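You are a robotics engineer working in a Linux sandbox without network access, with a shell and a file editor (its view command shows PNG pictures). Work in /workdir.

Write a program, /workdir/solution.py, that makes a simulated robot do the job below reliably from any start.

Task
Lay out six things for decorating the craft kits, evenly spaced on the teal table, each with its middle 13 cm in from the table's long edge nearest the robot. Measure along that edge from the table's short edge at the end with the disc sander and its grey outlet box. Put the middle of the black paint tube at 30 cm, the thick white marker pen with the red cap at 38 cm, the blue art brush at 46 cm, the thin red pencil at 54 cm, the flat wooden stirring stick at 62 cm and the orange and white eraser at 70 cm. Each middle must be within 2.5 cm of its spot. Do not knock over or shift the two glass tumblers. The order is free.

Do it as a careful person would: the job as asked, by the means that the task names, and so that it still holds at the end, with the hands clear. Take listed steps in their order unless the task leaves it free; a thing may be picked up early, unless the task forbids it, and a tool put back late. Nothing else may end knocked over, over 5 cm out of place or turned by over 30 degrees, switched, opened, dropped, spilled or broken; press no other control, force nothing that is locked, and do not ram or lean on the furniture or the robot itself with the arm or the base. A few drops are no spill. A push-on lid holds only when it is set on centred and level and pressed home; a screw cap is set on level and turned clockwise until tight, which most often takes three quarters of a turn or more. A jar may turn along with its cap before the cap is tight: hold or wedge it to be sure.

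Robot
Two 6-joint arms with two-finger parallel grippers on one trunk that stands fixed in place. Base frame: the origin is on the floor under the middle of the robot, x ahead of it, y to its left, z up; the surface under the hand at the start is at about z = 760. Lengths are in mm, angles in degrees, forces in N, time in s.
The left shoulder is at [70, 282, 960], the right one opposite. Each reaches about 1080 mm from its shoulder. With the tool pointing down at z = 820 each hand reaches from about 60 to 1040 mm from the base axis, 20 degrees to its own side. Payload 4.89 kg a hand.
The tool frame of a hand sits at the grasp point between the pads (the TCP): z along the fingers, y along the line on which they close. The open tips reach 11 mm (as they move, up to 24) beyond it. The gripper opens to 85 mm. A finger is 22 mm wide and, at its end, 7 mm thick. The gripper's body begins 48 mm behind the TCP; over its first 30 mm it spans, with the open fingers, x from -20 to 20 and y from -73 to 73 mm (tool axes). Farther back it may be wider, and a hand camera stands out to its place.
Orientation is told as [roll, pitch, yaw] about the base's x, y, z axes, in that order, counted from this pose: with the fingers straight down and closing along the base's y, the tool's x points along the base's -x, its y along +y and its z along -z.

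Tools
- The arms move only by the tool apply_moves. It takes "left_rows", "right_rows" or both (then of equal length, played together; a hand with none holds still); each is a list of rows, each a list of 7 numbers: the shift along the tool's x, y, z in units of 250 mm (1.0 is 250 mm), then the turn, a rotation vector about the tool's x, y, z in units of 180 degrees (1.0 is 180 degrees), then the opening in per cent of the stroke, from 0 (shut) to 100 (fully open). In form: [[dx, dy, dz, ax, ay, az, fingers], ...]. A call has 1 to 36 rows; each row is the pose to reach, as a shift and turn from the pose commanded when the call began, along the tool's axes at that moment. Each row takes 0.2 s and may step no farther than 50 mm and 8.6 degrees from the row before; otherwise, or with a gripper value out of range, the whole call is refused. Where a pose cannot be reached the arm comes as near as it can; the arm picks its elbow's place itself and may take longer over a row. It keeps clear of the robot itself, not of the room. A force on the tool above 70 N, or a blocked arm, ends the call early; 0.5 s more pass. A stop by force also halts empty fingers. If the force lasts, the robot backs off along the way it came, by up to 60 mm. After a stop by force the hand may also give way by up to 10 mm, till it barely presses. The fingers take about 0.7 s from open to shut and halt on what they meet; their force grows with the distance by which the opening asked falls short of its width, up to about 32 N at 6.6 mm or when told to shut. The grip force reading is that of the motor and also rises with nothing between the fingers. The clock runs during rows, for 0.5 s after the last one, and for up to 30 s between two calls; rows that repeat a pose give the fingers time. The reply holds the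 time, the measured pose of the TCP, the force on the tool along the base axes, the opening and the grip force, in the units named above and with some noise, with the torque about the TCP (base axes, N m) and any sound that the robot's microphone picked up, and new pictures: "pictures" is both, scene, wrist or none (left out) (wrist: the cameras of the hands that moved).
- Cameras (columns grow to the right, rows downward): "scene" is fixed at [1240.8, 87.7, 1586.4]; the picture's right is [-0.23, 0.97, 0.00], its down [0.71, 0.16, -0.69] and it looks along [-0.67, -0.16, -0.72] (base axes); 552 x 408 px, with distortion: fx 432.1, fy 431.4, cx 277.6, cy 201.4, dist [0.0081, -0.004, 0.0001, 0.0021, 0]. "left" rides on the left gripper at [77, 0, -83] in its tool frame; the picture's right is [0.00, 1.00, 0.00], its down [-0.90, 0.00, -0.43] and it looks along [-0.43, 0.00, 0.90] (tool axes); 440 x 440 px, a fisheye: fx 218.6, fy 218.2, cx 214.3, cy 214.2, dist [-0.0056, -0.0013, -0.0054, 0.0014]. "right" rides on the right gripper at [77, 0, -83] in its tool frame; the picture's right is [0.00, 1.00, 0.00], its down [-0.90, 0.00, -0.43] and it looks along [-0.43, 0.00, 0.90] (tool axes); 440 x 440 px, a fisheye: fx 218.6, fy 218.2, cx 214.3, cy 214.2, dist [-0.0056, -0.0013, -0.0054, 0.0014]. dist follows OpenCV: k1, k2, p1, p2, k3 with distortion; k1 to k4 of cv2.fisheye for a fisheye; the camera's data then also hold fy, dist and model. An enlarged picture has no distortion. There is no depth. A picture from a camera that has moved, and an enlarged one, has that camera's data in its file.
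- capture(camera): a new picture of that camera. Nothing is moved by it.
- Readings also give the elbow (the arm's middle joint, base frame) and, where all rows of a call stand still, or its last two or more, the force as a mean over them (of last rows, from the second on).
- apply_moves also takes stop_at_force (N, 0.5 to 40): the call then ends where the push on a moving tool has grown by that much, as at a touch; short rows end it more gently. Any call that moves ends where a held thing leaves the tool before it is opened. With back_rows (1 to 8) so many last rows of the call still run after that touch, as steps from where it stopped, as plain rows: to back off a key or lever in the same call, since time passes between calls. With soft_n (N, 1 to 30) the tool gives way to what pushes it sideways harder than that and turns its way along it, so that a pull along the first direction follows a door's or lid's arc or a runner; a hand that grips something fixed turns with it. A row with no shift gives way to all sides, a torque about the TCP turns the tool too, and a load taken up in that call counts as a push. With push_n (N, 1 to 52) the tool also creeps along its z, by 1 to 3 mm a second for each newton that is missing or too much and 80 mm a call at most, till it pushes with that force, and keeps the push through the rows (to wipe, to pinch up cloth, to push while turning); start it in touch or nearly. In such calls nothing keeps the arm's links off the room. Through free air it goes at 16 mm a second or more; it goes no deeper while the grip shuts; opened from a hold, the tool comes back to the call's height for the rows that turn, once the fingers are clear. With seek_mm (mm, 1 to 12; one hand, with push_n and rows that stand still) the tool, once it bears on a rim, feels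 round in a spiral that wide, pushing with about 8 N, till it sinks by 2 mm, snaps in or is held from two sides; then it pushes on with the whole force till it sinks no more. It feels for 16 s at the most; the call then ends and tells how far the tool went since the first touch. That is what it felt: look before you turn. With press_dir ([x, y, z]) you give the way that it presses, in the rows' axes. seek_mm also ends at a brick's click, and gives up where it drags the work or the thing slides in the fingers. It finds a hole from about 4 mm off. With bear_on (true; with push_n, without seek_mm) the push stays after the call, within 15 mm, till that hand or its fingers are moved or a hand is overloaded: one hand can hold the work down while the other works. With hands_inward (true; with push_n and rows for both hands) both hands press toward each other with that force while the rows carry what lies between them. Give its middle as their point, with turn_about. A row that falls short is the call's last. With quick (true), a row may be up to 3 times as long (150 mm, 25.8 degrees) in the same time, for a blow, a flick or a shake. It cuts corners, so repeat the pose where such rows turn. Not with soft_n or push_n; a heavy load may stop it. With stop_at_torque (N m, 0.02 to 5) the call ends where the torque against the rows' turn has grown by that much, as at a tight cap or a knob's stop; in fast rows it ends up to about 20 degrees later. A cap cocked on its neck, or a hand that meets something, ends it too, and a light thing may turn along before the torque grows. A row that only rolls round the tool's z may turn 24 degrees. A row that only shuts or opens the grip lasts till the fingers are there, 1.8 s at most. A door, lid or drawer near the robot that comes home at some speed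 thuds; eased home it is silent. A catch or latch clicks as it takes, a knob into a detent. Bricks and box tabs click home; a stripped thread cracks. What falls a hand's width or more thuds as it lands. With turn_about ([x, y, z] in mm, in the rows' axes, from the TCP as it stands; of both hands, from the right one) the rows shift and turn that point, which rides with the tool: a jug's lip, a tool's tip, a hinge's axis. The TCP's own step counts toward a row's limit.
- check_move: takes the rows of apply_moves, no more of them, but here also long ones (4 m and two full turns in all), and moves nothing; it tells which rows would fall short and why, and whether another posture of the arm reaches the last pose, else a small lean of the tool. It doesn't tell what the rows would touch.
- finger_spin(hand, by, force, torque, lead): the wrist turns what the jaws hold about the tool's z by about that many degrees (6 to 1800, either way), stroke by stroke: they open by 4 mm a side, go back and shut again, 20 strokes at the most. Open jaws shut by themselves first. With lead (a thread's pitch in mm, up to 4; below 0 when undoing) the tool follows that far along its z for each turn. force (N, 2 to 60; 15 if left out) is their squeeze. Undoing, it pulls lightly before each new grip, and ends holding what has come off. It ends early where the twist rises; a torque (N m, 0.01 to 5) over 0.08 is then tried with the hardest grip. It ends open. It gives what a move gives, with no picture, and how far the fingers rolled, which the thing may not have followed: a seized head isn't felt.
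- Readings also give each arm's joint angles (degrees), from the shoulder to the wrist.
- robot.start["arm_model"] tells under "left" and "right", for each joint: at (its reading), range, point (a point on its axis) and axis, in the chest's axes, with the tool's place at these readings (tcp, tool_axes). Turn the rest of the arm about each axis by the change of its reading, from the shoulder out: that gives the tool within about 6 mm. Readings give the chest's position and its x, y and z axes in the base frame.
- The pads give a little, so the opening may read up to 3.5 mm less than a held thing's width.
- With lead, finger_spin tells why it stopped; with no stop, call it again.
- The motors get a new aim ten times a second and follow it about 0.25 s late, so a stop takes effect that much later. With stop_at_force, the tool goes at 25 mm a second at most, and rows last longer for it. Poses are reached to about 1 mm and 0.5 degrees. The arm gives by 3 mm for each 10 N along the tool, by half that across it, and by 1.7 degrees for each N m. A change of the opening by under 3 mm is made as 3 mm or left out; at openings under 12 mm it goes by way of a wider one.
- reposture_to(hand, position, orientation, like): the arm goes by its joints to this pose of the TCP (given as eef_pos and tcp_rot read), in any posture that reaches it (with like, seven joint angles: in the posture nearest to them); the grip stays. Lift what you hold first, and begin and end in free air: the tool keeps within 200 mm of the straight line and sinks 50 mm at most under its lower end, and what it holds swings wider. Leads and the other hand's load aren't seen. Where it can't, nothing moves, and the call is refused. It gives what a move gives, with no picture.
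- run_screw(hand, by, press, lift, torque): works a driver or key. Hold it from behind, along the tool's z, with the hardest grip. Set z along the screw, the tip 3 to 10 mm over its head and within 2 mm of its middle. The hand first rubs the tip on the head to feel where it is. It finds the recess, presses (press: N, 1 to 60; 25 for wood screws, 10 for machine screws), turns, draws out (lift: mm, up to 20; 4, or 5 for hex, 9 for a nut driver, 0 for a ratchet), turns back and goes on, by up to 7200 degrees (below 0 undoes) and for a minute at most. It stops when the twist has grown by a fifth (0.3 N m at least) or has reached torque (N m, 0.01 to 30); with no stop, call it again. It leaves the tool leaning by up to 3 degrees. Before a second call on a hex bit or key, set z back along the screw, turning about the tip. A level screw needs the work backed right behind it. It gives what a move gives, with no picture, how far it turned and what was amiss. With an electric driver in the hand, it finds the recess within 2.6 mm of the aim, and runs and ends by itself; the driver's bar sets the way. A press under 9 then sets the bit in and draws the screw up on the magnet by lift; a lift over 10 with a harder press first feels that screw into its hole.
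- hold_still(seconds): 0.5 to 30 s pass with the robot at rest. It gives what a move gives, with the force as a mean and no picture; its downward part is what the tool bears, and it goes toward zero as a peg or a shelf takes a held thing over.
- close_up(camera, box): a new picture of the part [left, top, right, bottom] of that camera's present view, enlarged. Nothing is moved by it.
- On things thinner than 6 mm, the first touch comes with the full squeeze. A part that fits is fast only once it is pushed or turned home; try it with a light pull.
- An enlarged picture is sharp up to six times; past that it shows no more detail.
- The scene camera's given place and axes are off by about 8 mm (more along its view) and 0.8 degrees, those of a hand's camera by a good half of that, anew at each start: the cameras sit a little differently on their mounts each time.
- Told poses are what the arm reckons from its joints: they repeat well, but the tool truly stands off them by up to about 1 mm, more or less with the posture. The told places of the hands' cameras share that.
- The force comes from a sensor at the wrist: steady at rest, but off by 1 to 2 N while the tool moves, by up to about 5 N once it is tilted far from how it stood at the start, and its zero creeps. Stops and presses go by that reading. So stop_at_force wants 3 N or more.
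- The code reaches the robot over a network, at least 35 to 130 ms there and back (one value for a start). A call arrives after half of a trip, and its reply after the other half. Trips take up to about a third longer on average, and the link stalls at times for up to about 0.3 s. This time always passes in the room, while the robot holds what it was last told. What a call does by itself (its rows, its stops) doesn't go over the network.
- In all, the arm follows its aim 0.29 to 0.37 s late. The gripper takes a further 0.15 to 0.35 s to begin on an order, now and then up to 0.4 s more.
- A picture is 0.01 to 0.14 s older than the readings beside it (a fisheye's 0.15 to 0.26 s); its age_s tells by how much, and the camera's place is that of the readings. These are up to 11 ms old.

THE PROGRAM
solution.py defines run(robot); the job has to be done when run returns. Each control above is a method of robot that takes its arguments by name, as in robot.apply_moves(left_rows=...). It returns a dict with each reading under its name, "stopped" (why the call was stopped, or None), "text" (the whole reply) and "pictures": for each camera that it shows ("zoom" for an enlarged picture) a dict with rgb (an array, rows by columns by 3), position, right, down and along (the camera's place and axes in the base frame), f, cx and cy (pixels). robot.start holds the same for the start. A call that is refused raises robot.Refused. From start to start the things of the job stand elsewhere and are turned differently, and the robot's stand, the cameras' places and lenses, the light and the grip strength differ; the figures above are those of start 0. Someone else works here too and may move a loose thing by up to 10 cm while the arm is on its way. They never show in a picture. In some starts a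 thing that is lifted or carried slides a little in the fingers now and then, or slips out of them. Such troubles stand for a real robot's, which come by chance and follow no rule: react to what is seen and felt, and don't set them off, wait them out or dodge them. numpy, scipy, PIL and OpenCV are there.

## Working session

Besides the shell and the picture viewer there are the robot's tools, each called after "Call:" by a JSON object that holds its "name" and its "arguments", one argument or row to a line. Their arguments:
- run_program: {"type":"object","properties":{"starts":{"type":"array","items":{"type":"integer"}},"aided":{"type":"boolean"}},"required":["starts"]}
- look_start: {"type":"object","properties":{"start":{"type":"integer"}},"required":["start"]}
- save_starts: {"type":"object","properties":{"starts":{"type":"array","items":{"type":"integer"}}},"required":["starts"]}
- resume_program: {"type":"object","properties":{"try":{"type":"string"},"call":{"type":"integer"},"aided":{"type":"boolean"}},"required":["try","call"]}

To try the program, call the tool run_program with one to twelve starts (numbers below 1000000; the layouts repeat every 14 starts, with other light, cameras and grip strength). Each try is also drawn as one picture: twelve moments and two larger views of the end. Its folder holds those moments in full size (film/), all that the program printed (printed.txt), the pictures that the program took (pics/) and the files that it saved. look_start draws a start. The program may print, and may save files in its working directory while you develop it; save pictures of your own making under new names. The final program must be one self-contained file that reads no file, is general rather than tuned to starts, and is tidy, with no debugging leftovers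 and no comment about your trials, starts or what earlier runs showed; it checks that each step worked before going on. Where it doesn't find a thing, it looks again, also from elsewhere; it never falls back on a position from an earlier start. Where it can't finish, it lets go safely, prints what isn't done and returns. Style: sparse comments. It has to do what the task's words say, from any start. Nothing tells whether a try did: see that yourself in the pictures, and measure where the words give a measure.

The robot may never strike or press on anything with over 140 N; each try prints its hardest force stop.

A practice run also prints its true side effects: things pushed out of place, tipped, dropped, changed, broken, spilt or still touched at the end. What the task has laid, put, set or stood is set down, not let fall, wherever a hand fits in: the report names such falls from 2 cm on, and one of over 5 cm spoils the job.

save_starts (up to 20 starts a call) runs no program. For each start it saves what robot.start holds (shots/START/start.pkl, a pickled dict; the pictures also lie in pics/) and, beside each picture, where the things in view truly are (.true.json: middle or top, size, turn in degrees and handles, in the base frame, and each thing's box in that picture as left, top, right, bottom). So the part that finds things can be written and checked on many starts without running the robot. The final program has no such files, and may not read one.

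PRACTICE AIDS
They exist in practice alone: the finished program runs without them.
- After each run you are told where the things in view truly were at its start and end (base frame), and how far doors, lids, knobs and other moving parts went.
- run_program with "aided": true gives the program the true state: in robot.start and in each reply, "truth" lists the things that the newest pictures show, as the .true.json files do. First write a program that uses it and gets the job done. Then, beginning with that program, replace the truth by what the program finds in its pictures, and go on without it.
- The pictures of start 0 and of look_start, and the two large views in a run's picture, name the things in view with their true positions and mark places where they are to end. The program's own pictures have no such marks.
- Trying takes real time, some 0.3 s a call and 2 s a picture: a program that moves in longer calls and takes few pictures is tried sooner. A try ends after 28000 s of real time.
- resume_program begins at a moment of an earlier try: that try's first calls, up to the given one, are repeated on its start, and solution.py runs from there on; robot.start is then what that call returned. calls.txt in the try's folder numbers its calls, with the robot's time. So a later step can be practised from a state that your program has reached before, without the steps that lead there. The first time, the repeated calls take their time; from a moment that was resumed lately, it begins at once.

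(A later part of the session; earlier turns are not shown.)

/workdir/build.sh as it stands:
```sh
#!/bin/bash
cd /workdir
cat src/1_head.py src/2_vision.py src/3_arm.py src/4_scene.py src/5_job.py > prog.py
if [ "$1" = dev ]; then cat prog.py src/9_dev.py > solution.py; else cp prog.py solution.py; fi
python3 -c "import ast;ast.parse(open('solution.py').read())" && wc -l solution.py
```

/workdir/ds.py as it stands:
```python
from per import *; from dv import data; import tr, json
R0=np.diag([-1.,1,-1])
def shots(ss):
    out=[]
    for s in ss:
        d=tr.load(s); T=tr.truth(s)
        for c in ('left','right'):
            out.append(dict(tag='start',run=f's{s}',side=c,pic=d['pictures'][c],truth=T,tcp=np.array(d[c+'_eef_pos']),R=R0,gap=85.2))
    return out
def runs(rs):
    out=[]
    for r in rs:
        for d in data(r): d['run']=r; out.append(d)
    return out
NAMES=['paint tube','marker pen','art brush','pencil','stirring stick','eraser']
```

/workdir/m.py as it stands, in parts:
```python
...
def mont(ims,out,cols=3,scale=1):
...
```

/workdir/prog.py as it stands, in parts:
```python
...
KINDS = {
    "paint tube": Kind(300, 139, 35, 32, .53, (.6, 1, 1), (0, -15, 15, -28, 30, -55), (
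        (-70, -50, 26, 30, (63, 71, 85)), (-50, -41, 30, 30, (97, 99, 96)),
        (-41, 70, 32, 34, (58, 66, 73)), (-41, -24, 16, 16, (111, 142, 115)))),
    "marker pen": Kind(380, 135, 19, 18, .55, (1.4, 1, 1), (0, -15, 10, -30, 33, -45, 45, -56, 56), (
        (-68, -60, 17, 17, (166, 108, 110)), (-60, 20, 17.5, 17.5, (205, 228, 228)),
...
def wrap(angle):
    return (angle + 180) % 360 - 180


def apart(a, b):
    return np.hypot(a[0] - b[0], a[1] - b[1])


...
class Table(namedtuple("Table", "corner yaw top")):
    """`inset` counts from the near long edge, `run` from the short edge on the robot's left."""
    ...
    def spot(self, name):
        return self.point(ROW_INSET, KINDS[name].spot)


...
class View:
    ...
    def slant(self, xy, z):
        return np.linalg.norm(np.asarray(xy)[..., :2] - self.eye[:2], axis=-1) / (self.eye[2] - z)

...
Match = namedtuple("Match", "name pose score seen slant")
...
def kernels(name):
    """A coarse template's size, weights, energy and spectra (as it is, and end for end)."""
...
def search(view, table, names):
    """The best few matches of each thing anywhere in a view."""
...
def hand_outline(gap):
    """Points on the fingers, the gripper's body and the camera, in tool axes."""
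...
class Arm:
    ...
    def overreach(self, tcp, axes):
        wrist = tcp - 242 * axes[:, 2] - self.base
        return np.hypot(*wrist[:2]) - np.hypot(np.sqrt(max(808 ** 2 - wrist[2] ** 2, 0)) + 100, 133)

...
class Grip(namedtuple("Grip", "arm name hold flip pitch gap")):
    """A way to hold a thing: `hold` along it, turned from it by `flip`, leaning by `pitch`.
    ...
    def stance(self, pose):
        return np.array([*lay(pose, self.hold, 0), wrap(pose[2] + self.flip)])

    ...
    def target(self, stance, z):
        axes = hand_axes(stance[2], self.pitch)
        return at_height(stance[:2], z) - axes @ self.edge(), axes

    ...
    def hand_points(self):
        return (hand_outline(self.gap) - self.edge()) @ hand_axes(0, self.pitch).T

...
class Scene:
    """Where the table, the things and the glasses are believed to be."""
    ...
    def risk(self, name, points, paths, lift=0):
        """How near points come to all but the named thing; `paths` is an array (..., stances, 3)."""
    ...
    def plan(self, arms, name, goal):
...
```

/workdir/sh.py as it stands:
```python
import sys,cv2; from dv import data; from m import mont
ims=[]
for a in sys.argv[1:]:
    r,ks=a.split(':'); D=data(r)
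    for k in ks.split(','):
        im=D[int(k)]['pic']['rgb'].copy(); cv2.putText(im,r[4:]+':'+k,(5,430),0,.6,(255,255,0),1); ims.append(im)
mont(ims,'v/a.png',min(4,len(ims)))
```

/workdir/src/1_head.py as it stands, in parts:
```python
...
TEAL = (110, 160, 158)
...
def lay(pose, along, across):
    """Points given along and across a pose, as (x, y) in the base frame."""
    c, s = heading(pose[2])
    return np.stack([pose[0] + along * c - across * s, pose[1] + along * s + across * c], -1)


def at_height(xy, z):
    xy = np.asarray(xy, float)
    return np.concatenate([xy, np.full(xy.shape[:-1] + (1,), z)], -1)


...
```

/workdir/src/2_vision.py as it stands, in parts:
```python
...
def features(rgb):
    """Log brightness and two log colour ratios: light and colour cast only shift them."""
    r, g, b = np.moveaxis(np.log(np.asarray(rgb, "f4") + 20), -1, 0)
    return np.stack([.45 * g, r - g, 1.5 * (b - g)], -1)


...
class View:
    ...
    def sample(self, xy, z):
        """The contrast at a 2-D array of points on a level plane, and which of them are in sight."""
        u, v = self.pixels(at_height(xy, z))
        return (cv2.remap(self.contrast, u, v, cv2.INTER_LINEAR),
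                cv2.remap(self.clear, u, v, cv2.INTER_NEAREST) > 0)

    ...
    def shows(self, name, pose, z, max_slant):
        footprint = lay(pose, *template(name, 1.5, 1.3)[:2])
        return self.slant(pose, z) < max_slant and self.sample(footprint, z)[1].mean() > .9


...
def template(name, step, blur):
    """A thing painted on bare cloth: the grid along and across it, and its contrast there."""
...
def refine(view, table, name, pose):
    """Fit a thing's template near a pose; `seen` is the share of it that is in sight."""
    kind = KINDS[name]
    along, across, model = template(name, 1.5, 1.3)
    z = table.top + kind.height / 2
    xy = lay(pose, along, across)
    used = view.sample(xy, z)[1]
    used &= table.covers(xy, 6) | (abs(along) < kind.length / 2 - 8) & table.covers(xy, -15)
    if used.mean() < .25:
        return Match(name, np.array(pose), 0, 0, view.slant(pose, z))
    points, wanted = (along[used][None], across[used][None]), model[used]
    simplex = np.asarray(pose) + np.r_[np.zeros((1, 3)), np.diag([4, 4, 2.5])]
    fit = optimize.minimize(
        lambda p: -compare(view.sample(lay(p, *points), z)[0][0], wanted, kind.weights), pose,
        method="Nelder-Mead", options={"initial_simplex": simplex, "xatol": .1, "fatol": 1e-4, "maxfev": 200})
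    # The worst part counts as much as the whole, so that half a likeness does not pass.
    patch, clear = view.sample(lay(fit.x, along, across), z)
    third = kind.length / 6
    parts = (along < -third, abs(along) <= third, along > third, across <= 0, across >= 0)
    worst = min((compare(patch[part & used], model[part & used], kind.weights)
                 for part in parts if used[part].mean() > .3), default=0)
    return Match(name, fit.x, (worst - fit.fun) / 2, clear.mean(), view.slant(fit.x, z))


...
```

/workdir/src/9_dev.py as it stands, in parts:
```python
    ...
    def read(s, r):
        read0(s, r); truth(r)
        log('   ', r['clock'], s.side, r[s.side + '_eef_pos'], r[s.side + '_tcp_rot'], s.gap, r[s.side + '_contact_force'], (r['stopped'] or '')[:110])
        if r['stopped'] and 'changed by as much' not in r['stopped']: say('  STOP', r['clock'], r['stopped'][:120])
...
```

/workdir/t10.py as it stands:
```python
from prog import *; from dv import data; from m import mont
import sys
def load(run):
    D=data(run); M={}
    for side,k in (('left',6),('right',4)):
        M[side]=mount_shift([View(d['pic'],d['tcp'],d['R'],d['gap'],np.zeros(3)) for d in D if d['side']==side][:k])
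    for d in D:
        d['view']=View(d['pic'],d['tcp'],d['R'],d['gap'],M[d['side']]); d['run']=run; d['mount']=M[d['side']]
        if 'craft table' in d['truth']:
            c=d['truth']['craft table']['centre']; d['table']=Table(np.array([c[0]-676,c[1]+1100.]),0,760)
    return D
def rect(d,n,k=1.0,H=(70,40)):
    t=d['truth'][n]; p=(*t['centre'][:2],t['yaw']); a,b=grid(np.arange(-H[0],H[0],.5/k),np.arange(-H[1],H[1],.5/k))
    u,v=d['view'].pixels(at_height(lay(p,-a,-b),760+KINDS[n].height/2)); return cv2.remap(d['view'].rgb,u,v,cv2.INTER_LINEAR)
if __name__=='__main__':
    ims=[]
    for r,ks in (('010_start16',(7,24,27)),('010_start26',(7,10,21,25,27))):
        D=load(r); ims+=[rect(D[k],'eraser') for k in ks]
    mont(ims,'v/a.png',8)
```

```bash
cd /workdir && python3 sh.py 011_start35:12,47,48,49 && grep -n "look 4[5-9]" -A4 runs/011_start35/log.txt | head -60; grep -h "low" runs/011_*/log.txt | sort -k2,3 | head -80
```

```text
320:  look 45
321-  low pencil [-1.5  0.3  1.2] score 0.75 seen 0.97
322-    385.7 left [937.0, 4.7, 787.6] [0.2, -19.8, -0.7] 6.8 [0.9, -0.9, 1.2] 
323-pencil l -15 0 -20 26 cost 4.1 legs 1 lift 30 ok 6.8
324-    387.1 left [937.3, 5.6, 815.9] [-0.1, -20.1, -0.2] 6.8 [0.5, -1.3, 0.8] 
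--
333:  look 46
334-  seen art brush [569.2  87.4 179.8] score 0.85 seen 0.92 slant 0.48 [ 0.2 -1.6]
335-  seen pencil [571.8   8.2 180. ] score 0.97 seen 1.00 slant 0.35 [-0.2  0.2]
336-  seen stirring stick [572.5 -68.3 180.6] score 0.87 seen 0.98 slant 0.49 [-0.5  0.7]
337-  plan paint tube inf None None None 0.0s
--
342:  look 47
343:  lost paint tube look 47
344-    410.2 right [499.9, -404.3, 1010.2] [-0.3, 0.0, 0.0] 84.8 [0.7, 0.4, 0.3] 
345-    411.6 right [589.8, -404.1, 1009.4] [0.1, 0.2, 0.0] 84.8 [0.2, 0.6, 0.4] 
346:  look 48
347-  seen paint tube [ 503.2 -403.9  174.8] score 0.53 seen 1.00 slant 0.03 [-2.8  1.1]
348-  plan paint tube inf None None None 0.0s
349-  plan paint tube inf None None None 0.0s
350-    413.6 right [503.7, -404.4, 960.3] [0.1, -0.1, 0.0] 84.8 [1.0, 0.4, 0.0] 
351:  look 49
352:  lost paint tube look 49
353-    415.4 right [503.6, -404.3, 1010.2] [0.1, -0.1, 0.0] 84.8 [0.4, -0.3, 0.0] 
354-    416.6 right [593.1, -403.7, 1010.2] [0.1, 0.2, 0.0] 84.8 [0.6, -0.1, 0.4] 
355-  look 50
356-  seen paint tube [ 503.2 -404.   174.7] score 0.53 seen 1.00 slant 0.04 [-2.8  1. ]
  low art brush [ 0.3  0.3 -0.1] score 0.82 seen 0.72
  low art brush [ 0.6  0.2 -0. ] score 0.84 seen 0.65
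  low art brush [ 0.7 -1.  -0.1] score 0.78 seen 0.44
  low art brush [ 0.9 -0.4 -0.1] score 0.81 seen 0.71
  low art brush [-0.1 -0.2 -0.1] score 0.81 seen 0.78
  low art brush [-0.3 -0.5 -0.2] score 0.77 seen 0.67
  low art brush [0.  0.7 0.3] score 0.80 seen 0.57
  low art brush [0.2 0.1 0. ] score 0.82 seen 0.73
  low eraser [ 10.  -26.6  11.4] score 0.06 seen 0.90
  low eraser [ 2.3  0.4 -0.2] score 0.80 seen 0.92
  low eraser [ 2.7 -0.3  1.7] score 0.61 seen 0.87
  low eraser [ 3.2 -0.1 -0.1] score 0.79 seen 0.91
  low eraser [ 6.8 -0.6  0.6] score 0.76 seen 0.88
  low eraser [ 9.4 -0.4  2.4] score 0.50 seen 0.88
  low eraser [-0.3  1.6  2.3] score 0.67 seen 0.87
  low eraser [2.5 0.2 1.7] score 0.42 seen 0.71
  low marker pen [ 1.2  0.1 -0.3] score 0.72 seen 0.80
  low marker pen [ 1.2  0.6 -0. ] score 0.72 seen 0.81
  low marker pen [ 2.3 -0.1 -0.1] score 0.70 seen 0.87
  low marker pen [ 2.4  0.4 -0.1] score 0.71 seen 0.86
  low marker pen [ 2.9 -0.1 -0.2] score 0.67 seen 0.78
  low marker pen [-1.5  0.7 -0.1] score 0.57 seen 0.93
  low marker pen [-2.8  0.6 -0.1] score 0.59 seen 0.40
  low marker pen [-62.   18.8  -3.3] score 0.22 seen 1.00
  low marker pen [1.7 0.2 0.1] score 0.71 seen 0.88
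  low paint tube [ 1.6  0.1 -0.7] score 0.65 seen 0.94
  low paint tube [-1.5  2.5 -0.2] score 0.44 seen 0.77
  low paint tube [-2.2  0.9 -0.2] score 0.45 seen 0.73
  low paint tube [-3.2  0.8  0.3] score 0.46 seen 0.75
  low paint tube [-9.7  2.6  0.1] score 0.43 seen 0.83
  low pencil [ 0.9  0.2 -0. ] score 0.94 seen 0.84
  low pencil [ 1.5 -0.3  0.1] score 0.90 seen 0.96
  low pencil [ 1.5 -1.  -0. ] score 0.95 seen 0.78
  low pencil [-0.4  0.6  0. ] score 0.92 seen 0.75
  low pencil [-0.6 -0.2  0. ] score 0.95 seen 0.78
  low pencil [-0.7  0.1  0. ] score 0.94 seen 0.79
  low pencil [-1.5  0.3  1.2] score 0.75 seen 0.97
  low stirring stick [ 0.2  1.  -0.1] score 0.72 seen 0.95
  low stirring stick [ 1.6  0.4 -0.1] score 0.74 seen 0.97
  low stirring stick [ 1.7  0.1 -0. ] score 0.76 seen 0.95
  low stirring stick [ 2.2  0.5 -0.2] score 0.71 seen 0.98
  low stirring stick [ 2.4 -0.4 -0.1] score 0.75 seen 0.98
  low stirring stick [ 2.9 -0.1  0.1] score 0.79 seen 0.96
  low stirring stick [-1.  -0.1 -0.3] score 0.76 seen 0.97
  low stirring stick [0.1 0.5 0. ] score 0.79 seen 0.95
  low stirring stick [1.9 0.2 0.1] score 0.80 seen 0.96
```

View /workdir/v/a.png

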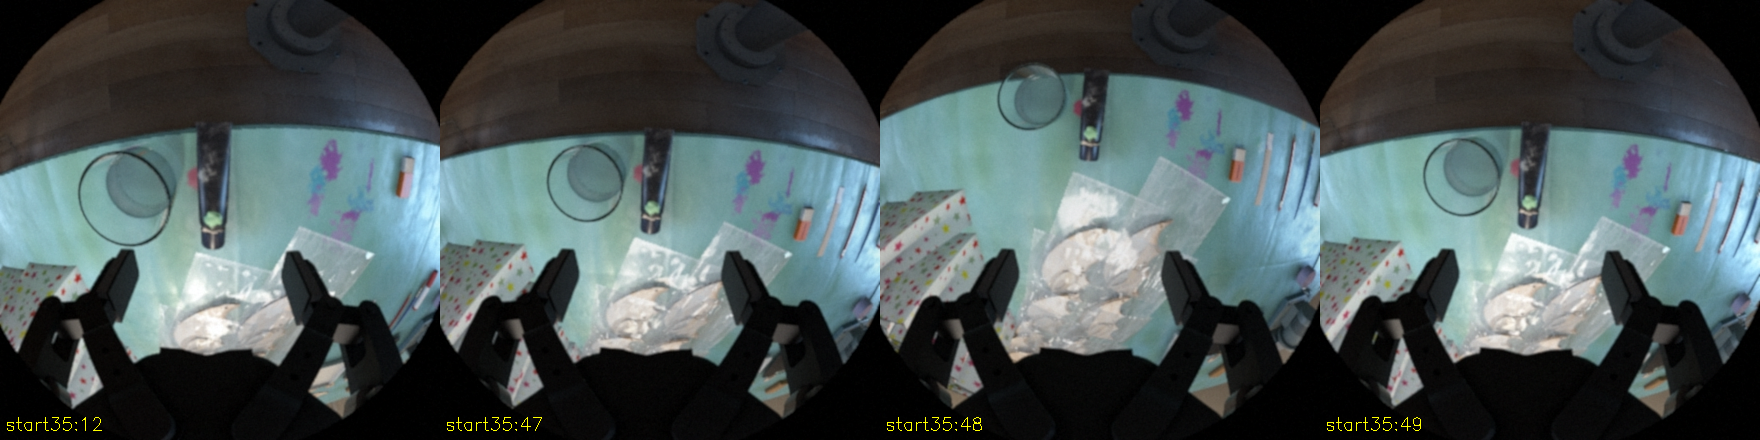

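```bash
cd /workdir && cat > t21.py <<'E'
from t10 import *
ims=[]
D=load('011_start35')
for k in (7,8,12,47,48):
    d=D[k]; t=d['truth']['paint tube']
    m=refine(d['view'],d['table'],'paint tube',np.array([*t['centre'][:2],t['yaw']]))
    print(k,t['centre'],t['yaw'],m)
    ims.append(rect(d,'paint tube',1.0,(90,40)))
for r in ('010_start16','010_start26','011_start28'):
    D=load(r); n=0
    for d in D:
        if 'paint tube' not in d['truth']: continue
        t=d['truth']['paint tube']; p=np.array([*t['centre'][:2],t['yaw']])
        if d['view'].shows('paint tube',p,760,.5) and n<3 and d['gap']>80:
            n+=1
            print(r,d['tag'],refine(d['view'],d['table'],'paint tube',p)); ims.append(rect(d,'paint tube',1.0,(90,40)))
mont(ims,'v/a.png',len(ims))
print(t)
E
OMP_NUM_THREADS=1 python3 t21.py; cat t18.py
```

```text
7 [529.0, -340.0, 775.0] 160.0 Match(name='paint tube', pose=array([ 524.89475516, -337.8107313 ,  155.0824527 ]), score=np.float64(0.7326689431081079), seen=np.float64(1.0), slant=np.float64(0.5763900790489485))
8 [529.0, -340.0, 775.0] 160.0 Match(name='paint tube', pose=array([ 526.22745652, -337.68138057,  157.38196132]), score=np.float64(0.7191663466862164), seen=np.float64(1.0), slant=np.float64(0.3035480459653359))
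12 [506.0, -405.0, 775.0] 175.0 Match(name='paint tube', pose=array([ 506.53650515, -404.99198804,  175.21168178]), score=np.float64(0.5271800896503949), seen=np.float64(1.0), slant=np.float64(0.35481677569034736))
47 [506.0, -405.0, 775.0] 175.0 Match(name='paint tube', pose=array([ 507.07662806, -403.94424676,  175.20489145]), score=np.float64(0.5199384393303718), seen=np.float64(1.0), slant=np.float64(0.31752479718058335))
48 [506.0, -405.0, 775.0] 175.0 Match(name='paint tube', pose=array([ 503.20680564, -403.50901184,  174.7826981 ]), score=np.float64(0.5342937636969082), seen=np.float64(1.0), slant=np.float64(0.028164521246271168))
010_start16 9 Match(name='paint tube', pose=array([ 477.84807998, -343.06871278,  161.85472808]), score=np.float64(0.7161710107921329), seen=np.float64(1.0), slant=np.float64(0.24319098577841358))
010_start16 10 Match(name='paint tube', pose=array([ 482.00279548, -341.48836805,  159.84528136]), score=np.float64(0.6909022682311559), seen=np.float64(1.0), slant=np.float64(0.38682319144775645))
010_start16 12 Match(name='paint tube', pose=array([ 521.93060503,  249.71498185, -180.0892201 ]), score=np.float64(0.6829091928782316), seen=np.float64(1.0), slant=np.float64(0.39605758715105027))
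010_start26 7 Match(name='paint tube', pose=array([ 476.97139852, -286.57301375,  155.84041489]), score=np.float64(0.7169415049575256), seen=np.float64(1.0), slant=np.float64(0.38351047690707485))
010_start26 8 Match(name='paint tube', pose=array([ 475.75261213, -285.31640965,  158.76772119]), score=np.float64(0.7265978959185735), seen=np.float64(0.878095238095238), slant=np.float64(0.48816219858949716))
010_start26 9 Match(name='paint tube', pose=array([ 476.98633836, -289.4118673 ,  162.98583811]), score=np.float64(0.6852445335509139), seen=np.float64(1.0), slant=np.float64(0.4235410269049294))
011_start28 7 Match(name='paint tube', pose=array([ 427.33113876, -291.15235773,  155.29796178]), score=np.float64(0.7014241620751583), seen=np.float64(1.0), slant=np.float64(0.45749066894009577))
011_start28 9 Match(name='paint tube', pose=array([ 423.32149283, -294.67903365,  162.50901669]), score=np.float64(0.7441863732263143), seen=np.float64(1.0), slant=np.float64(0.3976165225215445))
011_start28 32 Match(name='paint tube', pose=array([ 427.24805165, -290.70199808,  154.89145081]), score=np.float64(0.6949348922860785), seen=np.float64(1.0), slant=np.float64(0.4658933001418257))
{'name': 'paint tube', 'centre': [472.0, 299.0, 775.0], 'size': [139.0, 37.0, 32.0], 'yaw': -179.0, 'tilt': 1, 'foot_top_z': [758.0, 793.0]}
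from t10 import *; import glob,pickle,time
from collections import defaultdict
def job(run):
    out=[]; D=load(run); d=D[0]
    tb=find_table([d['view'] for d in D[:10]],760); G=find_glasses([d['view'] for d in D[:10]],d['table'],.18)
    GP=[D[9]['truth'][n]['centre'] for n in('rinsing glass','tumbler')]
    info=(run[9:],(tb.corner-d['table'].corner).round(1).tolist(),round(float(tb.yaw),1),[round(min(apart(g,p) for p in GP)) for g in G])
    for i,d in enumerate(D):
        if d['gap']<84: continue
        v,tb,T=d['view'],d['table'],d['truth']; P={n:np.array([*T[n]['centre'][:2],T[n]['yaw']]) for n in KINDS if n in T}
        M=search(v,tb,list(KINDS))
        for n in P:
            ms=[m for m in M if m.name==n and m.seen>=.8 and m.slant<=1.15]
            cl=lambda m:'true' if apart(m.pose,P[n])<6+8*m.slant else 'flip' if spine_distance(m.pose,P[n],KINDS[n].length/2+30)<12 else 'other' if any(same_place(n,m.pose,o,P[o]) for o in P) else 'bg'
            out.append((run,i,n,v.shows(n,P[n],760,1.1),v.slant(P[n],760),{k:max([m.score for m in ms if cl(m)==k],default=0) for k in('true','flip','other','bg')}))
        for g in find_glasses([v],tb,.23):
            if min(apart(g,p) for p in GP)>12: print('false glass',run,i,g)
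    return info,out
if __name__=='__main__':
    from multiprocessing import Pool
    cv2.setNumThreads(1); t=time.time()
    R=Pool(2).map(job,[r[5:] for a in sys.argv[1:] for r in glob.glob('runs/'+a+'*')],1); O=sum([r[1] for r in R],[]); pickle.dump(O,open('v/O3.pkl','wb'))
    print(time.time()-t,[r[0] for r in R])
    for n in KINDS:
        S=[o for o in O if o[2]==n]; V=[o for o in S if o[3]]; N=[o for o in V if o[4]<.7]
        print(n,'true',np.percentile([o[5]['true'] for o in V],[0,2,10,50]).round(2),'near',np.percentile([o[5]['true'] for o in N],[0,2,10,50]).round(2),*[(k,np.sort([o[5][k] for o in S])[-3:].round(2).tolist()) for k in('other','bg')])
        print('    worst near',[(o[0][9:],o[1],round(float(o[5]['true']),2)) for o in sorted(N,key=lambda o:o[5]['true'])[:4]],'flip wins',[(o[0][9:],o[1],round(float(o[5]['true']),2),round(float(o[5]['flip']),2)) for o in V if o[5]['flip']>max(o[5]['true'],.5)][:6],'unshown flip',np.sort([o[5]['flip'] for o in S if not o[3] and o[5]['flip']>o[5]['true']]+[0])[-2:].round(2))
```

View /workdir/v/a.png

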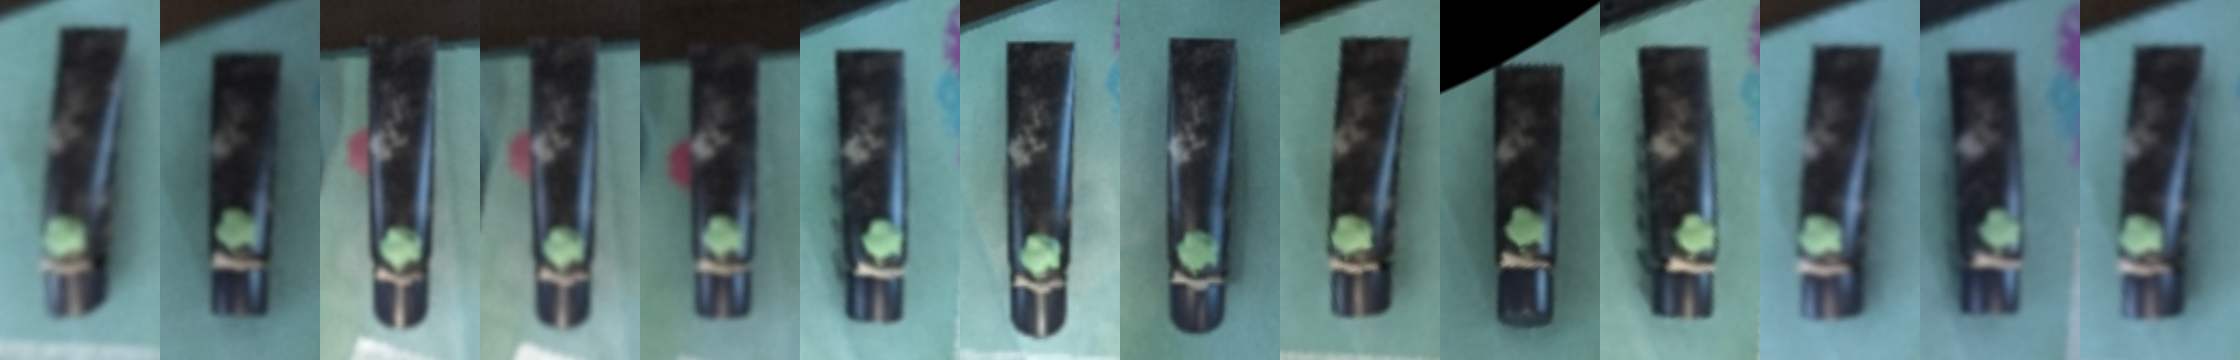

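```bash
cd /workdir && cat > t22.py <<'E'
from t10 import *; import glob,pickle
# cache views that show the tube
out=[]
for r in sorted(glob.glob('runs/009*')+glob.glob('runs/010*')+glob.glob('runs/011*')):
    r=r[5:]; D=load(r)
    for d in D:
        if 'paint tube' not in d['truth'] or 'table' not in d: continue
        t=d['truth']['paint tube']; p=np.array([*t['centre'][:2],t['yaw']])
        if d['view'].shows('paint tube',p,760,.7) and not (r=='011_start35' and int(d['tag'])>50):
            m=refine(d['view'],d['table'],'paint tube',p)
            a,b,model=template('paint tube',1.5,1.3)
            out.append(dict(run=r,k=d['tag'],gap=d['gap'],m=tuple(m),p=p,patch=d['view'].sample(lay(m.pose,a,b),776)[0],view=d['view'].__dict__,table=tuple(d['table'])))
pickle.dump(out,open('v/tube.pkl','wb')); print(len(out))
E
OMP_NUM_THREADS=1 python3 t22.py; ls -la v/tube.pkl; cat > t23.py <<'E'
from t10 import *; import pickle
O=pickle.load(open('v/tube.pkl','rb'))
def torgb(c):
    f=np.arctanh(np.clip(c/.6,-.999,.999))*.6+features(TEAL)
    g=f[...,0]/.45; r=f[...,1]+g; b=f[...,2]/1.5+g
    return np.clip(np.exp(np.stack([r,g,b],-1))-20,0,255)
a,b,model=template('paint tube',1.5,1.3)
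N=[o for o in O if o['gap']>80]
mean=np.mean([o['patch'] for o in N],0); sd=np.std([o['patch'] for o in N],0)
print(len(N),np.percentile([o['m'][2] for o in N],[0,2,10,50]))
for lo,hi in((-70,-50),(-50,-41),(-41,-24),(-24,0),(0,30),(30,68)):
    for w0,w1 in((0,6),(6,13),(18,30)):
        s=(a>=lo)&(a<hi)&(abs(b)>=w0)&(abs(b)<w1); print(lo,hi,w0,w1,torgb(mean[s].mean(0)).round(),torgb(model[s].mean(0)).round(),sd[s].mean(0).round(2))
ims=[cv2.resize(x.astype('u1'),None,fx=5,fy=5,interpolation=0) for x in(torgb(mean),torgb(model),np.clip(sd*800,0,255))]
mont(ims,'v/a.png',3)
E
python3 t23.py
```

```text
142
-rw-r--r-- 1 agent agent 446297073 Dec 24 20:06 v/tube.pkl
128 [0.51442583 0.52384893 0.63775075 0.71264856]
-70 -50 0 6 [75. 82. 88.] [64. 73. 86.] [0.09 0.04 0.09]
-70 -50 6 13 [62. 79. 91.] [65. 75. 88.] [0.08 0.05 0.06]
-70 -50 18 30 [107. 148. 144.] [110. 160. 158.] [0.07 0.05 0.04]
-50 -41 0 6 [111. 118. 108.] [95. 98. 96.] [0.09 0.04 0.06]
-50 -41 6 13 [ 92. 102. 100.] [93. 97. 95.] [0.1  0.04 0.07]
-50 -41 18 30 [ 95. 131. 127.] [110. 160. 158.] [0.09 0.06 0.04]
-41 -24 0 6 [119. 155. 126.] [110. 139. 114.] [0.09 0.04 0.06]
-41 -24 6 13 [ 85. 111. 104.] [77. 91. 88.] [0.13 0.05 0.13]
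-41 -24 18 30 [ 90. 125. 120.] [109. 159. 157.] [0.09 0.06 0.03]
-24 0 0 6 [48. 56. 56.] [60. 69. 75.] [0.06 0.04 0.06]
-24 0 6 13 [58. 73. 81.] [59. 67. 74.] [0.08 0.04 0.06]
-24 0 18 30 [ 84. 117. 113.] [109. 158. 156.] [0.08 0.05 0.03]
0 30 0 6 [51. 55. 56.] [58. 66. 73.] [0.05 0.02 0.03]
0 30 6 13 [61. 72. 77.] [58. 66. 73.] [0.08 0.03 0.04]
0 30 18 30 [ 82. 116. 113.] [109. 158. 156.] [0.06 0.06 0.04]
30 68 0 6 [45. 50. 51.] [58. 66. 73.] [0.06 0.05 0.03]
30 68 6 13 [41. 48. 51.] [58. 66. 73.] [0.07 0.05 0.04]
30 68 18 30 [ 88. 128. 125.] [108. 156. 155.] [0.05 0.03 0.03]
```

View /workdir/v/a.png

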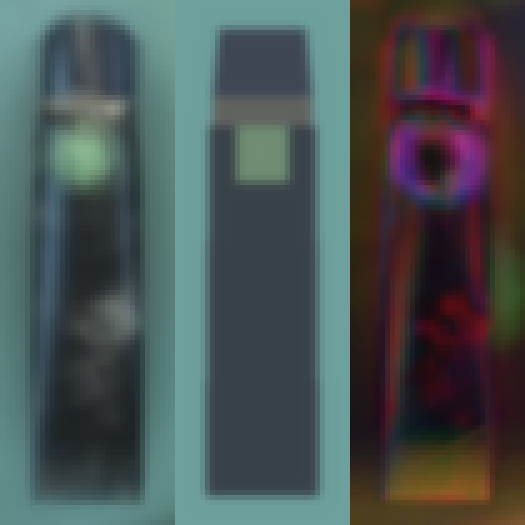

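```bash
cd /workdir && grep -n "glasses\|plan paint" runs/011_start35/log.txt | head -30; grep -n "seen" runs/011_start35/log.txt | sed -n 1,14p; cat t20.py
```

```text
34:  glasses [[871.0, 274.0], [481.0, -474.0]] table [440.4 552. ] -0.2
35:  plan paint tube 13.9 ('right', -55, 180, 20, 53) 30 [[562.0, -410.0, -5.0]] 0.1s
40:  plan paint tube 13.9 ('right', -55, 180, 20, 53) 30 [[562.0, -410.0, -5.0]] 0.1s
186:  glasses [[872.0, 274.0], [481.0, -474.0]] table [439.5 550.5] -0.0
187:  plan paint tube inf None None None 0.0s
219:  plan paint tube inf None None None 0.0s
246:  plan paint tube inf None None None 0.0s
276:  plan paint tube inf None None None 0.0s
306:  plan paint tube inf None None None 0.0s
337:  plan paint tube inf None None None 0.0s
338:  plan paint tube inf None None None 0.0s
348:  plan paint tube inf None None None 0.0s
349:  plan paint tube inf None None None 0.0s
357:  plan paint tube inf None None None 0.0s
358:  plan paint tube inf None None None 0.0s
366:  plan paint tube inf None None None 0.0s
367:  plan paint tube inf None None None 0.0s
375:  plan paint tube inf None None None 0.0s
376:  plan paint tube inf None None None 0.0s
384:  plan paint tube inf None None None 0.0s
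385:  plan paint tube inf None None None 0.0s
393:  plan paint tube inf None None None 0.0s
394:  plan paint tube inf None None None 0.0s
402:  plan paint tube inf None None None 0.0s
403:  plan paint tube inf None None None 0.0s
411:  plan paint tube inf None None None 0.0s
412:  plan paint tube inf None None None 0.0s
420:  plan paint tube inf None None None 0.0s
421:  plan paint tube inf None None None 0.0s
429:  plan paint tube inf None None None 0.0s
28:  seen paint tube [ 525.3 -342.3  162.2] score 0.73 seen 1.00 slant 0.31 [-3.7 -2.3]
29:  seen marker pen [798.9 120.1 180.2] score 0.84 seen 1.00 slant 0.30 [ 0.9 -0.9]
30:  seen art brush [864.8  90.4 179.8] score 0.89 seen 1.00 slant 0.45 [1.8 0.4]
31:  seen pencil [874.2  51.  180.3] score 0.89 seen 1.00 slant 0.47 [1.2 1. ]
32:  seen stirring stick [839.8 -92.1 179.7] score 0.93 seen 1.00 slant 0.42 [-1.2  1.9]
33:  seen eraser [ 497.  -123.8  179. ] score 0.93 seen 1.00 slant 0.10 [-4.   1.2]
39:  seen paint tube [ 529.7 -339.8  159.8] score 0.73 seen 1.00 slant 0.38 [0.7 0.2]
47:  low paint tube [ 1.6  0.1 -0.7] score 0.65 seen 0.94
66:  seen marker pen [797.3 119.9 179.8] score 0.80 seen 1.00 slant 0.44 [-0.7 -1.1]
67:  seen art brush [862.9  89.7 178.9] score 0.88 seen 1.00 slant 0.53 [-0.1 -0.3]
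68:  seen pencil [871.2  50.3 179.4] score 0.91 seen 1.00 slant 0.51 [-1.8  0.3]
76:  low pencil [ 1.5 -0.3  0.1] score 0.90 seen 0.96
90:  seen pencil [949.8   6.2 362. ] score 0.77 seen 1.00 slant 0.72 [-1.2  0.2]
91:  seen stirring stick [838.8 -92.6 179.8] score 0.89 seen 1.00 slant 0.34 [-2.2  1.4]
from prog import *; import tr,time,sys
from ds import NAMES
class Rb: pass
def job(s):
    rng=np.random.default_rng(s); out=[]
    T=tr.truth(s); c=T['craft table']['centre']; tb=Table(np.array([c[0]-676,c[1]+1100.]),0,760)
    r=Rb(); r.start=tr.load(s)
    for trial in range(30):
        arms=[Arm(r,'left'),Arm(r,'right')]
        sc=Scene([],tb); sc.glasses=[np.array(T[n]['centre'][:2]) for n in('rinsing glass','tumbler')]
        for n in NAMES: sc.things[n]=Match(n,np.array([*T[n]['centre'][:2],T[n]['yaw']]),1,1,.3)
        who=NAMES[trial%6]; done=False; worst=(0,); mv=None; nm=0
        for k in range(14):
            names=[n for n in KINDS if not sc.in_place(n)]
            if not names: break
            p=sc.next_plan(arms,names); g=p.grip
            if not g: worst=(np.inf,names); break
            if g.name==who and not done:
                done=True; K=KINDS[who]
                while True:
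                    q=sc.things[who].pose+[*(heading(rng.uniform(0,360))*rng.uniform(50,100)),rng.uniform(-25,25)]
                    sp=lay(q,np.linspace(-.5,.5,30)*K.length,0)
                    if tb.covers(q,25) and all(spine_distance(gl,q,K.length/2)>42+K.width/2 for gl in sc.glasses) and all(spine_distance(sp,m.pose,KINDS[n].length/2).min()>(K.width+KINDS[n].width)/2 for n,m in sc.things.items() if n!=who): break
                sc.things[who]=Match(who,q,1,1,.3); mv=np.round([*tb.measure(q),q[2]]).tolist(); continue
            nm+=1
            if p.cost>worst[0]: worst=(round(float(p.cost),1),g.name,g.arm.side[0],*g[2:],p.lift,len(p.route))
            sc.things[g.name]=Match(g.name,np.array([*p.goal,180]),1,1,.3)
            for a in arms: a.parked=a is not g.arm
        out.append((worst[0],s,who,mv,worst[1:],nm))
    return out
if __name__=='__main__':
    from multiprocessing import Pool
    O=sum(Pool(2).map(job,range(14),1),[]); O.sort(key=lambda o:-o[0])
    print(len(O),np.percentile([min(o[0],99) for o in O],[50,75,90,95]),Counter(o[-1] for o in O))
    for o in O[:22]: print(o)
```

```bash
cd /workdir && ./build.sh >/dev/null && cat > t24.py <<'E'
from prog import *; import tr
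class Rb: pass
r=Rb(); r.start=tr.load(7)
arms=[Arm(r,'left'),Arm(r,'right')]
tb=Table(np.array([439.5,550.5]),0,760)
sc=Scene([],tb); sc.glasses=[np.array([872.,274]),np.array([481.,-474])]
n='paint tube'; pose=np.array([503.2,-404,174.8]); sc.things[n]=Match(n,pose,1,1,.3)
for hold in (-55,-28,30,55):
  for pitch in (0,-20,20,-33,33):
    for slack in (9,):
        g=Grip(arms[1],n,hold,180,pitch,35+slack); st=g.stance(pose); P=g.hand_points(); xy=lay(st,P[:,0],P[:,1])
        gap=np.maximum(np.linalg.norm(xy-sc.glasses[1],axis=1)-40,P[:,2]-92); k=gap.argmin()
        e=g.stance((*tb.spot(n),180))
        print(hold,pitch,round(gap[k],1),hand_outline(g.gap)[k].round(),P[k,2].round(),'over',[round(arms[1].overreach(*g.target(s,760+125))) for s in(st,e)],sc.risk(n,P,[st]))
print(sc.plan(arms,n,tb.spot(n)))
E
python3 t24.py
```

```text
-55 0 5.7 [ 53. -30. -76.] 98.0 over [-397, -19] inf
-55 -20 -7.7 [ 20. -70. -66.] 79.0 over [-480, -71] inf
-55 20 20.7 [ 20. -53. -25.] 55.0 over [-321, 32] 0.11049277093562163
-55 -33 -23.3 [ 20. -70. -66.] 69.0 over [-539, -107] inf
-55 33 27.2 [ 11. -30.  22.] 12.0 over [-272, 65] 0.0
-28 0 -15.1 [ 20. -64. -52.] 74.0 over [-424, -36] inf
-28 -20 -25.4 [ 20. -64. -52.] 67.0 over [-506, -87] inf
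-28 20 -4.0 [ 20. -53. -25.] 55.0 over [-348, 13] inf
-28 -33 -31.5 [ 20. -64. -52.] 57.0 over [-565, -121] inf
-28 33 7.2 [ 20. -53. -25.] 56.0 over [-298, 46] 13.628395321610515
30 0 -25.7 [-20. -59. -39.] 61.0 over [-482, -71] inf
30 -20 -24.5 [-20. -59. -39.] 68.0 over [-564, -118] inf
30 20 -26.4 [  0. -59. -39.] 61.0 over [-405, -25] inf
30 -33 -16.7 [-20. -53. -25.] 56.0 over [-622, -149] inf
30 33 -24.3 [ 20. -59. -39.] 68.0 over [-356, 6] inf
55 0 -17.9 [-20. -64. -52.] 74.0 over [-507, -86] inf
55 -20 -7.8 [-20. -53. -25.] 55.0 over [-588, -130] inf
55 20 -25.4 [-20. -64. -52.] 67.0 over [-430, -41] inf
55 -33 3.1 [-20. -53. -25.] 56.0 over [-647, -160] inf
55 33 -28.6 [-20. -64. -52.] 57.0 over [-381, -11] inf
Plan(cost=inf, grip=None, goal=array([569.5, 250.5]), route=None, lift=None)
```

```bash
cd /workdir && rm v/tube.pkl && cat > t25.py <<'E'
import prog
from t10 import *; import glob,pickle,time
n='paint tube'; K0=KINDS[n]
P1=((-72,-51,26,31,(66,78,88)),(-51,-44,30,30,(122,122,110)),(-44,70,32,34,(50,57,60)),(-42,-23,18,18,(122,160,126)))
P2=((-70,70,50,50,(92,132,128)),)+P1
C={'old':K0,'p1':K0._replace(parts=P1),'p2':K0._replace(parts=P2),'p2w':K0._replace(parts=P2,weights=(1,1,1)),'p1w':K0._replace(parts=P1,weights=(1,1,1)),'p2w2':K0._replace(parts=P2,weights=(1,.6,1))}
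def job(run):
    out=[]; D=load(run)
    if run=='011_start35': D=D[:51]
    for c,K in C.items():
        KINDS[n]=K; template.cache_clear(); kernels.cache_clear()
        for i,d in enumerate(D):
            v,tb,T=d['view'],d['table'],d['truth']
            if n not in T: continue
            P=np.array([*T[n]['centre'][:2],T[n]['yaw']])
            if d['gap']<84:
                if apart(v.tcp,P)<60: out.append((c,run,i,'low',refine(v,tb,n,P).score))
                continue
            sh=v.shows(n,P,760,1.1)
            if i>=10 and not sh and i%3: continue
            ms=[m for m in search(v,tb,[n]) if m.seen>=.8 and m.slant<=1.15]
            if sh: out.append((c,run,i,'near' if v.slant(P,760)<.7 else 'far',max([m.score for m in ms if apart(m.pose,P)<6+8*m.slant and abs(wrap(m.pose[2]-P[2]))<30],default=0)))
            out.append((c,run,i,'bg',max([m.score for m in ms if apart(m.pose,P)>60],default=0)))
            out.append((c,run,i,'flip',max([m.score for m in ms if apart(m.pose,P)<=60 and abs(wrap(m.pose[2]-P[2]))>30],default=0)))
    return out
if __name__=='__main__':
    from multiprocessing import Pool
    cv2.setNumThreads(1); t=time.time()
    O=sum(Pool(2).map(job,[r[5:] for a in ('010','011') for r in glob.glob('runs/'+a+'*')],1),[]); print(time.time()-t)
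    for c in C:
        g=lambda k:[o[4] for o in O if o[0]==c and o[3]==k]
        print(c,*[(k,np.percentile(g(k),[0,5,20,50]).round(2).tolist()) for k in('near','far','low')],*[(k,np.sort(g(k))[-4:].round(2).tolist()) for k in('bg','flip')])
E
OMP_NUM_THREADS=1 timeout 560 python3 t25.py
```

```text
219.52537727355957
old ('near', [0.51, 0.55, 0.69, 0.71]) ('far', [0.0, 0.52, 0.54, 0.56]) ('low', [0.38, 0.39, 0.43, 0.58]) ('bg', [0.47, 0.49, 0.5, 0.53]) ('flip', [0.55, 0.55, 0.56, 0.56])
p1 ('near', [0.5, 0.56, 0.66, 0.71]) ('far', [0.0, 0.5, 0.54, 0.57]) ('low', [0.31, 0.38, 0.42, 0.6]) ('bg', [0.46, 0.46, 0.48, 0.52]) ('flip', [0.53, 0.53, 0.54, 0.54])
p2 ('near', [0.51, 0.55, 0.68, 0.72]) ('far', [0.0, 0.49, 0.54, 0.57]) ('low', [0.28, 0.34, 0.38, 0.58]) ('bg', [0.46, 0.47, 0.48, 0.52]) ('flip', [0.52, 0.52, 0.52, 0.53])
p2w ('near', [0.56, 0.6, 0.67, 0.71]) ('far', [0.48, 0.49, 0.5, 0.51]) ('low', [0.35, 0.37, 0.4, 0.62]) ('bg', [0.43, 0.45, 0.45, 0.52]) ('flip', [0.52, 0.53, 0.53, 0.54])
p1w ('near', [0.52, 0.6, 0.65, 0.7]) ('far', [0.46, 0.47, 0.49, 0.53]) ('low', [0.42, 0.44, 0.47, 0.65]) ('bg', [0.44, 0.45, 0.46, 0.52]) ('flip', [0.53, 0.54, 0.55, 0.55])
p2w2 ('near', [0.52, 0.61, 0.66, 0.69]) ('far', [0.44, 0.45, 0.46, 0.49]) ('low', [0.38, 0.4, 0.43, 0.63]) ('bg', [0.45, 0.46, 0.46, 0.5]) ('flip', [0.49, 0.49, 0.5, 0.51])
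```

```bash
cd /workdir && python3 - <<'E'
import re
s=open('src/1_head.py').read()
s=s.replace("""    return np.concatenate([xy, np.full(xy.shape[:-1] + (1,), z)], -1)""","""    return np.concatenate([xy, np.broadcast_to(z, xy.shape[:-1])[..., None]], -1)""")
open('src/1_head.py','w').write(s)
s=open('src/2_vision.py').read()
s=s.replace("""    z = table.top + kind.height / 2
    xy = lay(pose, along, across)
    used = view.sample(xy, z)[1]
""","""    z = table.top + kind.height / 2
    surface = z + kind.height / 2 * np.sqrt(np.maximum(1 - (2 * across / kind.width) ** 2, 0))
    xy = lay(pose, along, across)
    used = view.sample(xy, surface)[1]
""")
s=s.replace("""    points, wanted = (along[used][None], across[used][None]), model[used]
""","""    points, heights, wanted = (along[used][None], across[used][None]), surface[used][None], model[used]
""")
s=s.replace("view.sample(lay(p, *points), z)[0][0]","view.sample(lay(p, *points), heights)[0][0]")
s=s.replace("view.sample(lay(fit.x, along, across), z)","view.sample(lay(fit.x, along, across), surface)")
s=s.replace('"""The contrast at a 2-D array of points on a level plane, and which of them are in sight."""','"""The contrast at a 2-D array of points at the given height, and which of them are in sight."""')
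open('src/2_vision.py','w').write(s)
E
./build.sh && sed -i "s/^C=.*/P3=((-70,-50,26,31,(66,78,88)),(-50,-43,30,30,(135,130,115)),(-43,70,32,34,(50,57,60)),(-41,-22,17,17,(125,170,130)))\nC={'old':K0,'p1w':K0._replace(parts=P1,weights=(1,1,1)),'p3w':K0._replace(parts=P3,weights=(1,1,1)),'p3':K0._replace(parts=P3,weights=(1,.7,1))}/" t25.py && OMP_NUM_THREADS=1 timeout 560 python3 t25.py
```

```text
881 solution.py
152.4913170337677
old ('near', [0.0, 0.5, 0.64, 0.69]) ('far', [0.0, 0.0, 0.0, 0.43]) ('low', [0.42, 0.47, 0.53, 0.6]) ('bg', [0.44, 0.47, 0.49, 0.58]) ('flip', [0.5, 0.51, 0.51, 0.52])
p1w ('near', [0.0, 0.38, 0.62, 0.67]) ('far', [0.0, 0.0, 0.0, 0.45]) ('low', [0.39, 0.52, 0.6, 0.66]) ('bg', [0.49, 0.51, 0.51, 0.56]) ('flip', [0.45, 0.46, 0.46, 0.46])
p3w ('near', [0.0, 0.58, 0.63, 0.69]) ('far', [0.0, 0.0, 0.0, 0.47]) ('low', [0.41, 0.53, 0.61, 0.67]) ('bg', [0.45, 0.49, 0.49, 0.55]) ('flip', [0.44, 0.45, 0.45, 0.45])
p3 ('near', [0.0, 0.58, 0.62, 0.68]) ('far', [0.0, 0.0, 0.0, 0.46]) ('low', [0.42, 0.53, 0.62, 0.7]) ('bg', [0.46, 0.46, 0.48, 0.54]) ('flip', [0.43, 0.45, 0.46, 0.46])
```

```bash
cd /workdir && python3 - <<'E'
s=open('src/1_head.py').read()
s=s.replace("""    return np.concatenate([xy, np.broadcast_to(z, xy.shape[:-1])[..., None]], -1)""","""    return np.concatenate([xy, np.full(xy.shape[:-1] + (1,), z)], -1)""")
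open('src/1_head.py','w').write(s)
s=open('src/2_vision.py').read()
s=s.replace("""    surface = z + kind.height / 2 * np.sqrt(np.maximum(1 - (2 * across / kind.width) ** 2, 0))
""","").replace("view.sample(xy, surface)[1]","view.sample(xy, z)[1]")
s=s.replace("""    points, heights, wanted = (along[used][None], across[used][None]), surface[used][None], model[used]
""","""    points, wanted = (along[used][None], across[used][None]), model[used]
""")
s=s.replace("view.sample(lay(p, *points), heights)[0][0]","view.sample(lay(p, *points), z)[0][0]")
s=s.replace("view.sample(lay(fit.x, along, across), surface)","view.sample(lay(fit.x, along, across), z)")
open('src/2_vision.py','w').write(s)
s=open('t25.py').read()
import re
s=re.sub(r"\nC=.*","\nP4=((-70,70,50,50,(100,145,142)),)+P1\nC={'p1w':K0._replace(parts=P1,weights=(1,1,1)),'p2w':K0._replace(parts=P2,weights=(1,1,1)),'p4':K0._replace(parts=P4,weights=(1.3,1,1)),'p3w':K0._replace(parts=P3,weights=(1,1,1))}",s)
s+="""        print('    ',[(o[1][4:],o[2],round(float(o[4]),2)) for o in sorted([o for o in O if o[0]==c and o[3]=='bg'],key=lambda o:-o[4])[:3]],[(o[1][4:],o[2],round(float(o[4]),2)) for o in sorted([o for o in O if o[0]==c and o[3]=='near'],key=lambda o:o[4])[:7]])
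"""
open('t25.py','w').write(s)
E
./build.sh && OMP_NUM_THREADS=1 timeout 560 python3 t25.py
```

```text
880 solution.py
161.4389910697937
p1w ('near', [0.52, 0.6, 0.65, 0.7]) ('far', [0.46, 0.47, 0.49, 0.53]) ('low', [0.42, 0.44, 0.47, 0.65]) ('bg', [0.44, 0.45, 0.46, 0.52]) ('flip', [0.53, 0.54, 0.55, 0.55])
     [('start28', 1, 0.52), ('start15', 12, 0.46), ('start31', 34, 0.45)] [('start17', 13, 0.52), ('start31', 53, 0.54), ('start35', 31, 0.59), ('start35', 49, 0.59), ('start25', 13, 0.6), ('start35', 47, 0.6), ('start35', 12, 0.61)]
p2w ('near', [0.56, 0.6, 0.67, 0.71]) ('far', [0.48, 0.49, 0.5, 0.51]) ('low', [0.35, 0.37, 0.4, 0.62]) ('bg', [0.43, 0.45, 0.45, 0.52]) ('flip', [0.52, 0.53, 0.53, 0.54])
     [('start28', 1, 0.52), ('start31', 34, 0.45), ('start15', 12, 0.45)] [('start17', 13, 0.56), ('start31', 53, 0.58), ('start35', 31, 0.59), ('start35', 49, 0.59), ('start35', 47, 0.6), ('start40', 19, 0.6), ('start35', 12, 0.6)]
p4 ('near', [0.5, 0.61, 0.65, 0.7]) ('far', [0.45, 0.46, 0.49, 0.52]) ('low', [0.43, 0.43, 0.46, 0.6]) ('bg', [0.45, 0.46, 0.47, 0.52]) ('flip', [0.54, 0.54, 0.54, 0.55])
     [('start28', 1, 0.52), ('start31', 34, 0.47), ('start15', 12, 0.46)] [('start17', 13, 0.5), ('start31', 53, 0.5), ('start25', 13, 0.58), ('start40', 19, 0.59), ('start25', 9, 0.59), ('start25', 15, 0.61), ('start28', 73, 0.61)]
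p3w ('near', [0.53, 0.6, 0.64, 0.7]) ('far', [0.47, 0.47, 0.48, 0.52]) ('low', [0.39, 0.41, 0.44, 0.64]) ('bg', [0.44, 0.44, 0.45, 0.51]) ('flip', [0.52, 0.53, 0.53, 0.54])
     [('start28', 1, 0.51), ('start31', 34, 0.45), ('start15', 12, 0.44)] [('start17', 13, 0.53), ('start31', 53, 0.54), ('start25', 13, 0.59), ('start35', 31, 0.59), ('start35', 49, 0.6), ('start31', 34, 0.6), ('start35', 47, 0.61)]
```

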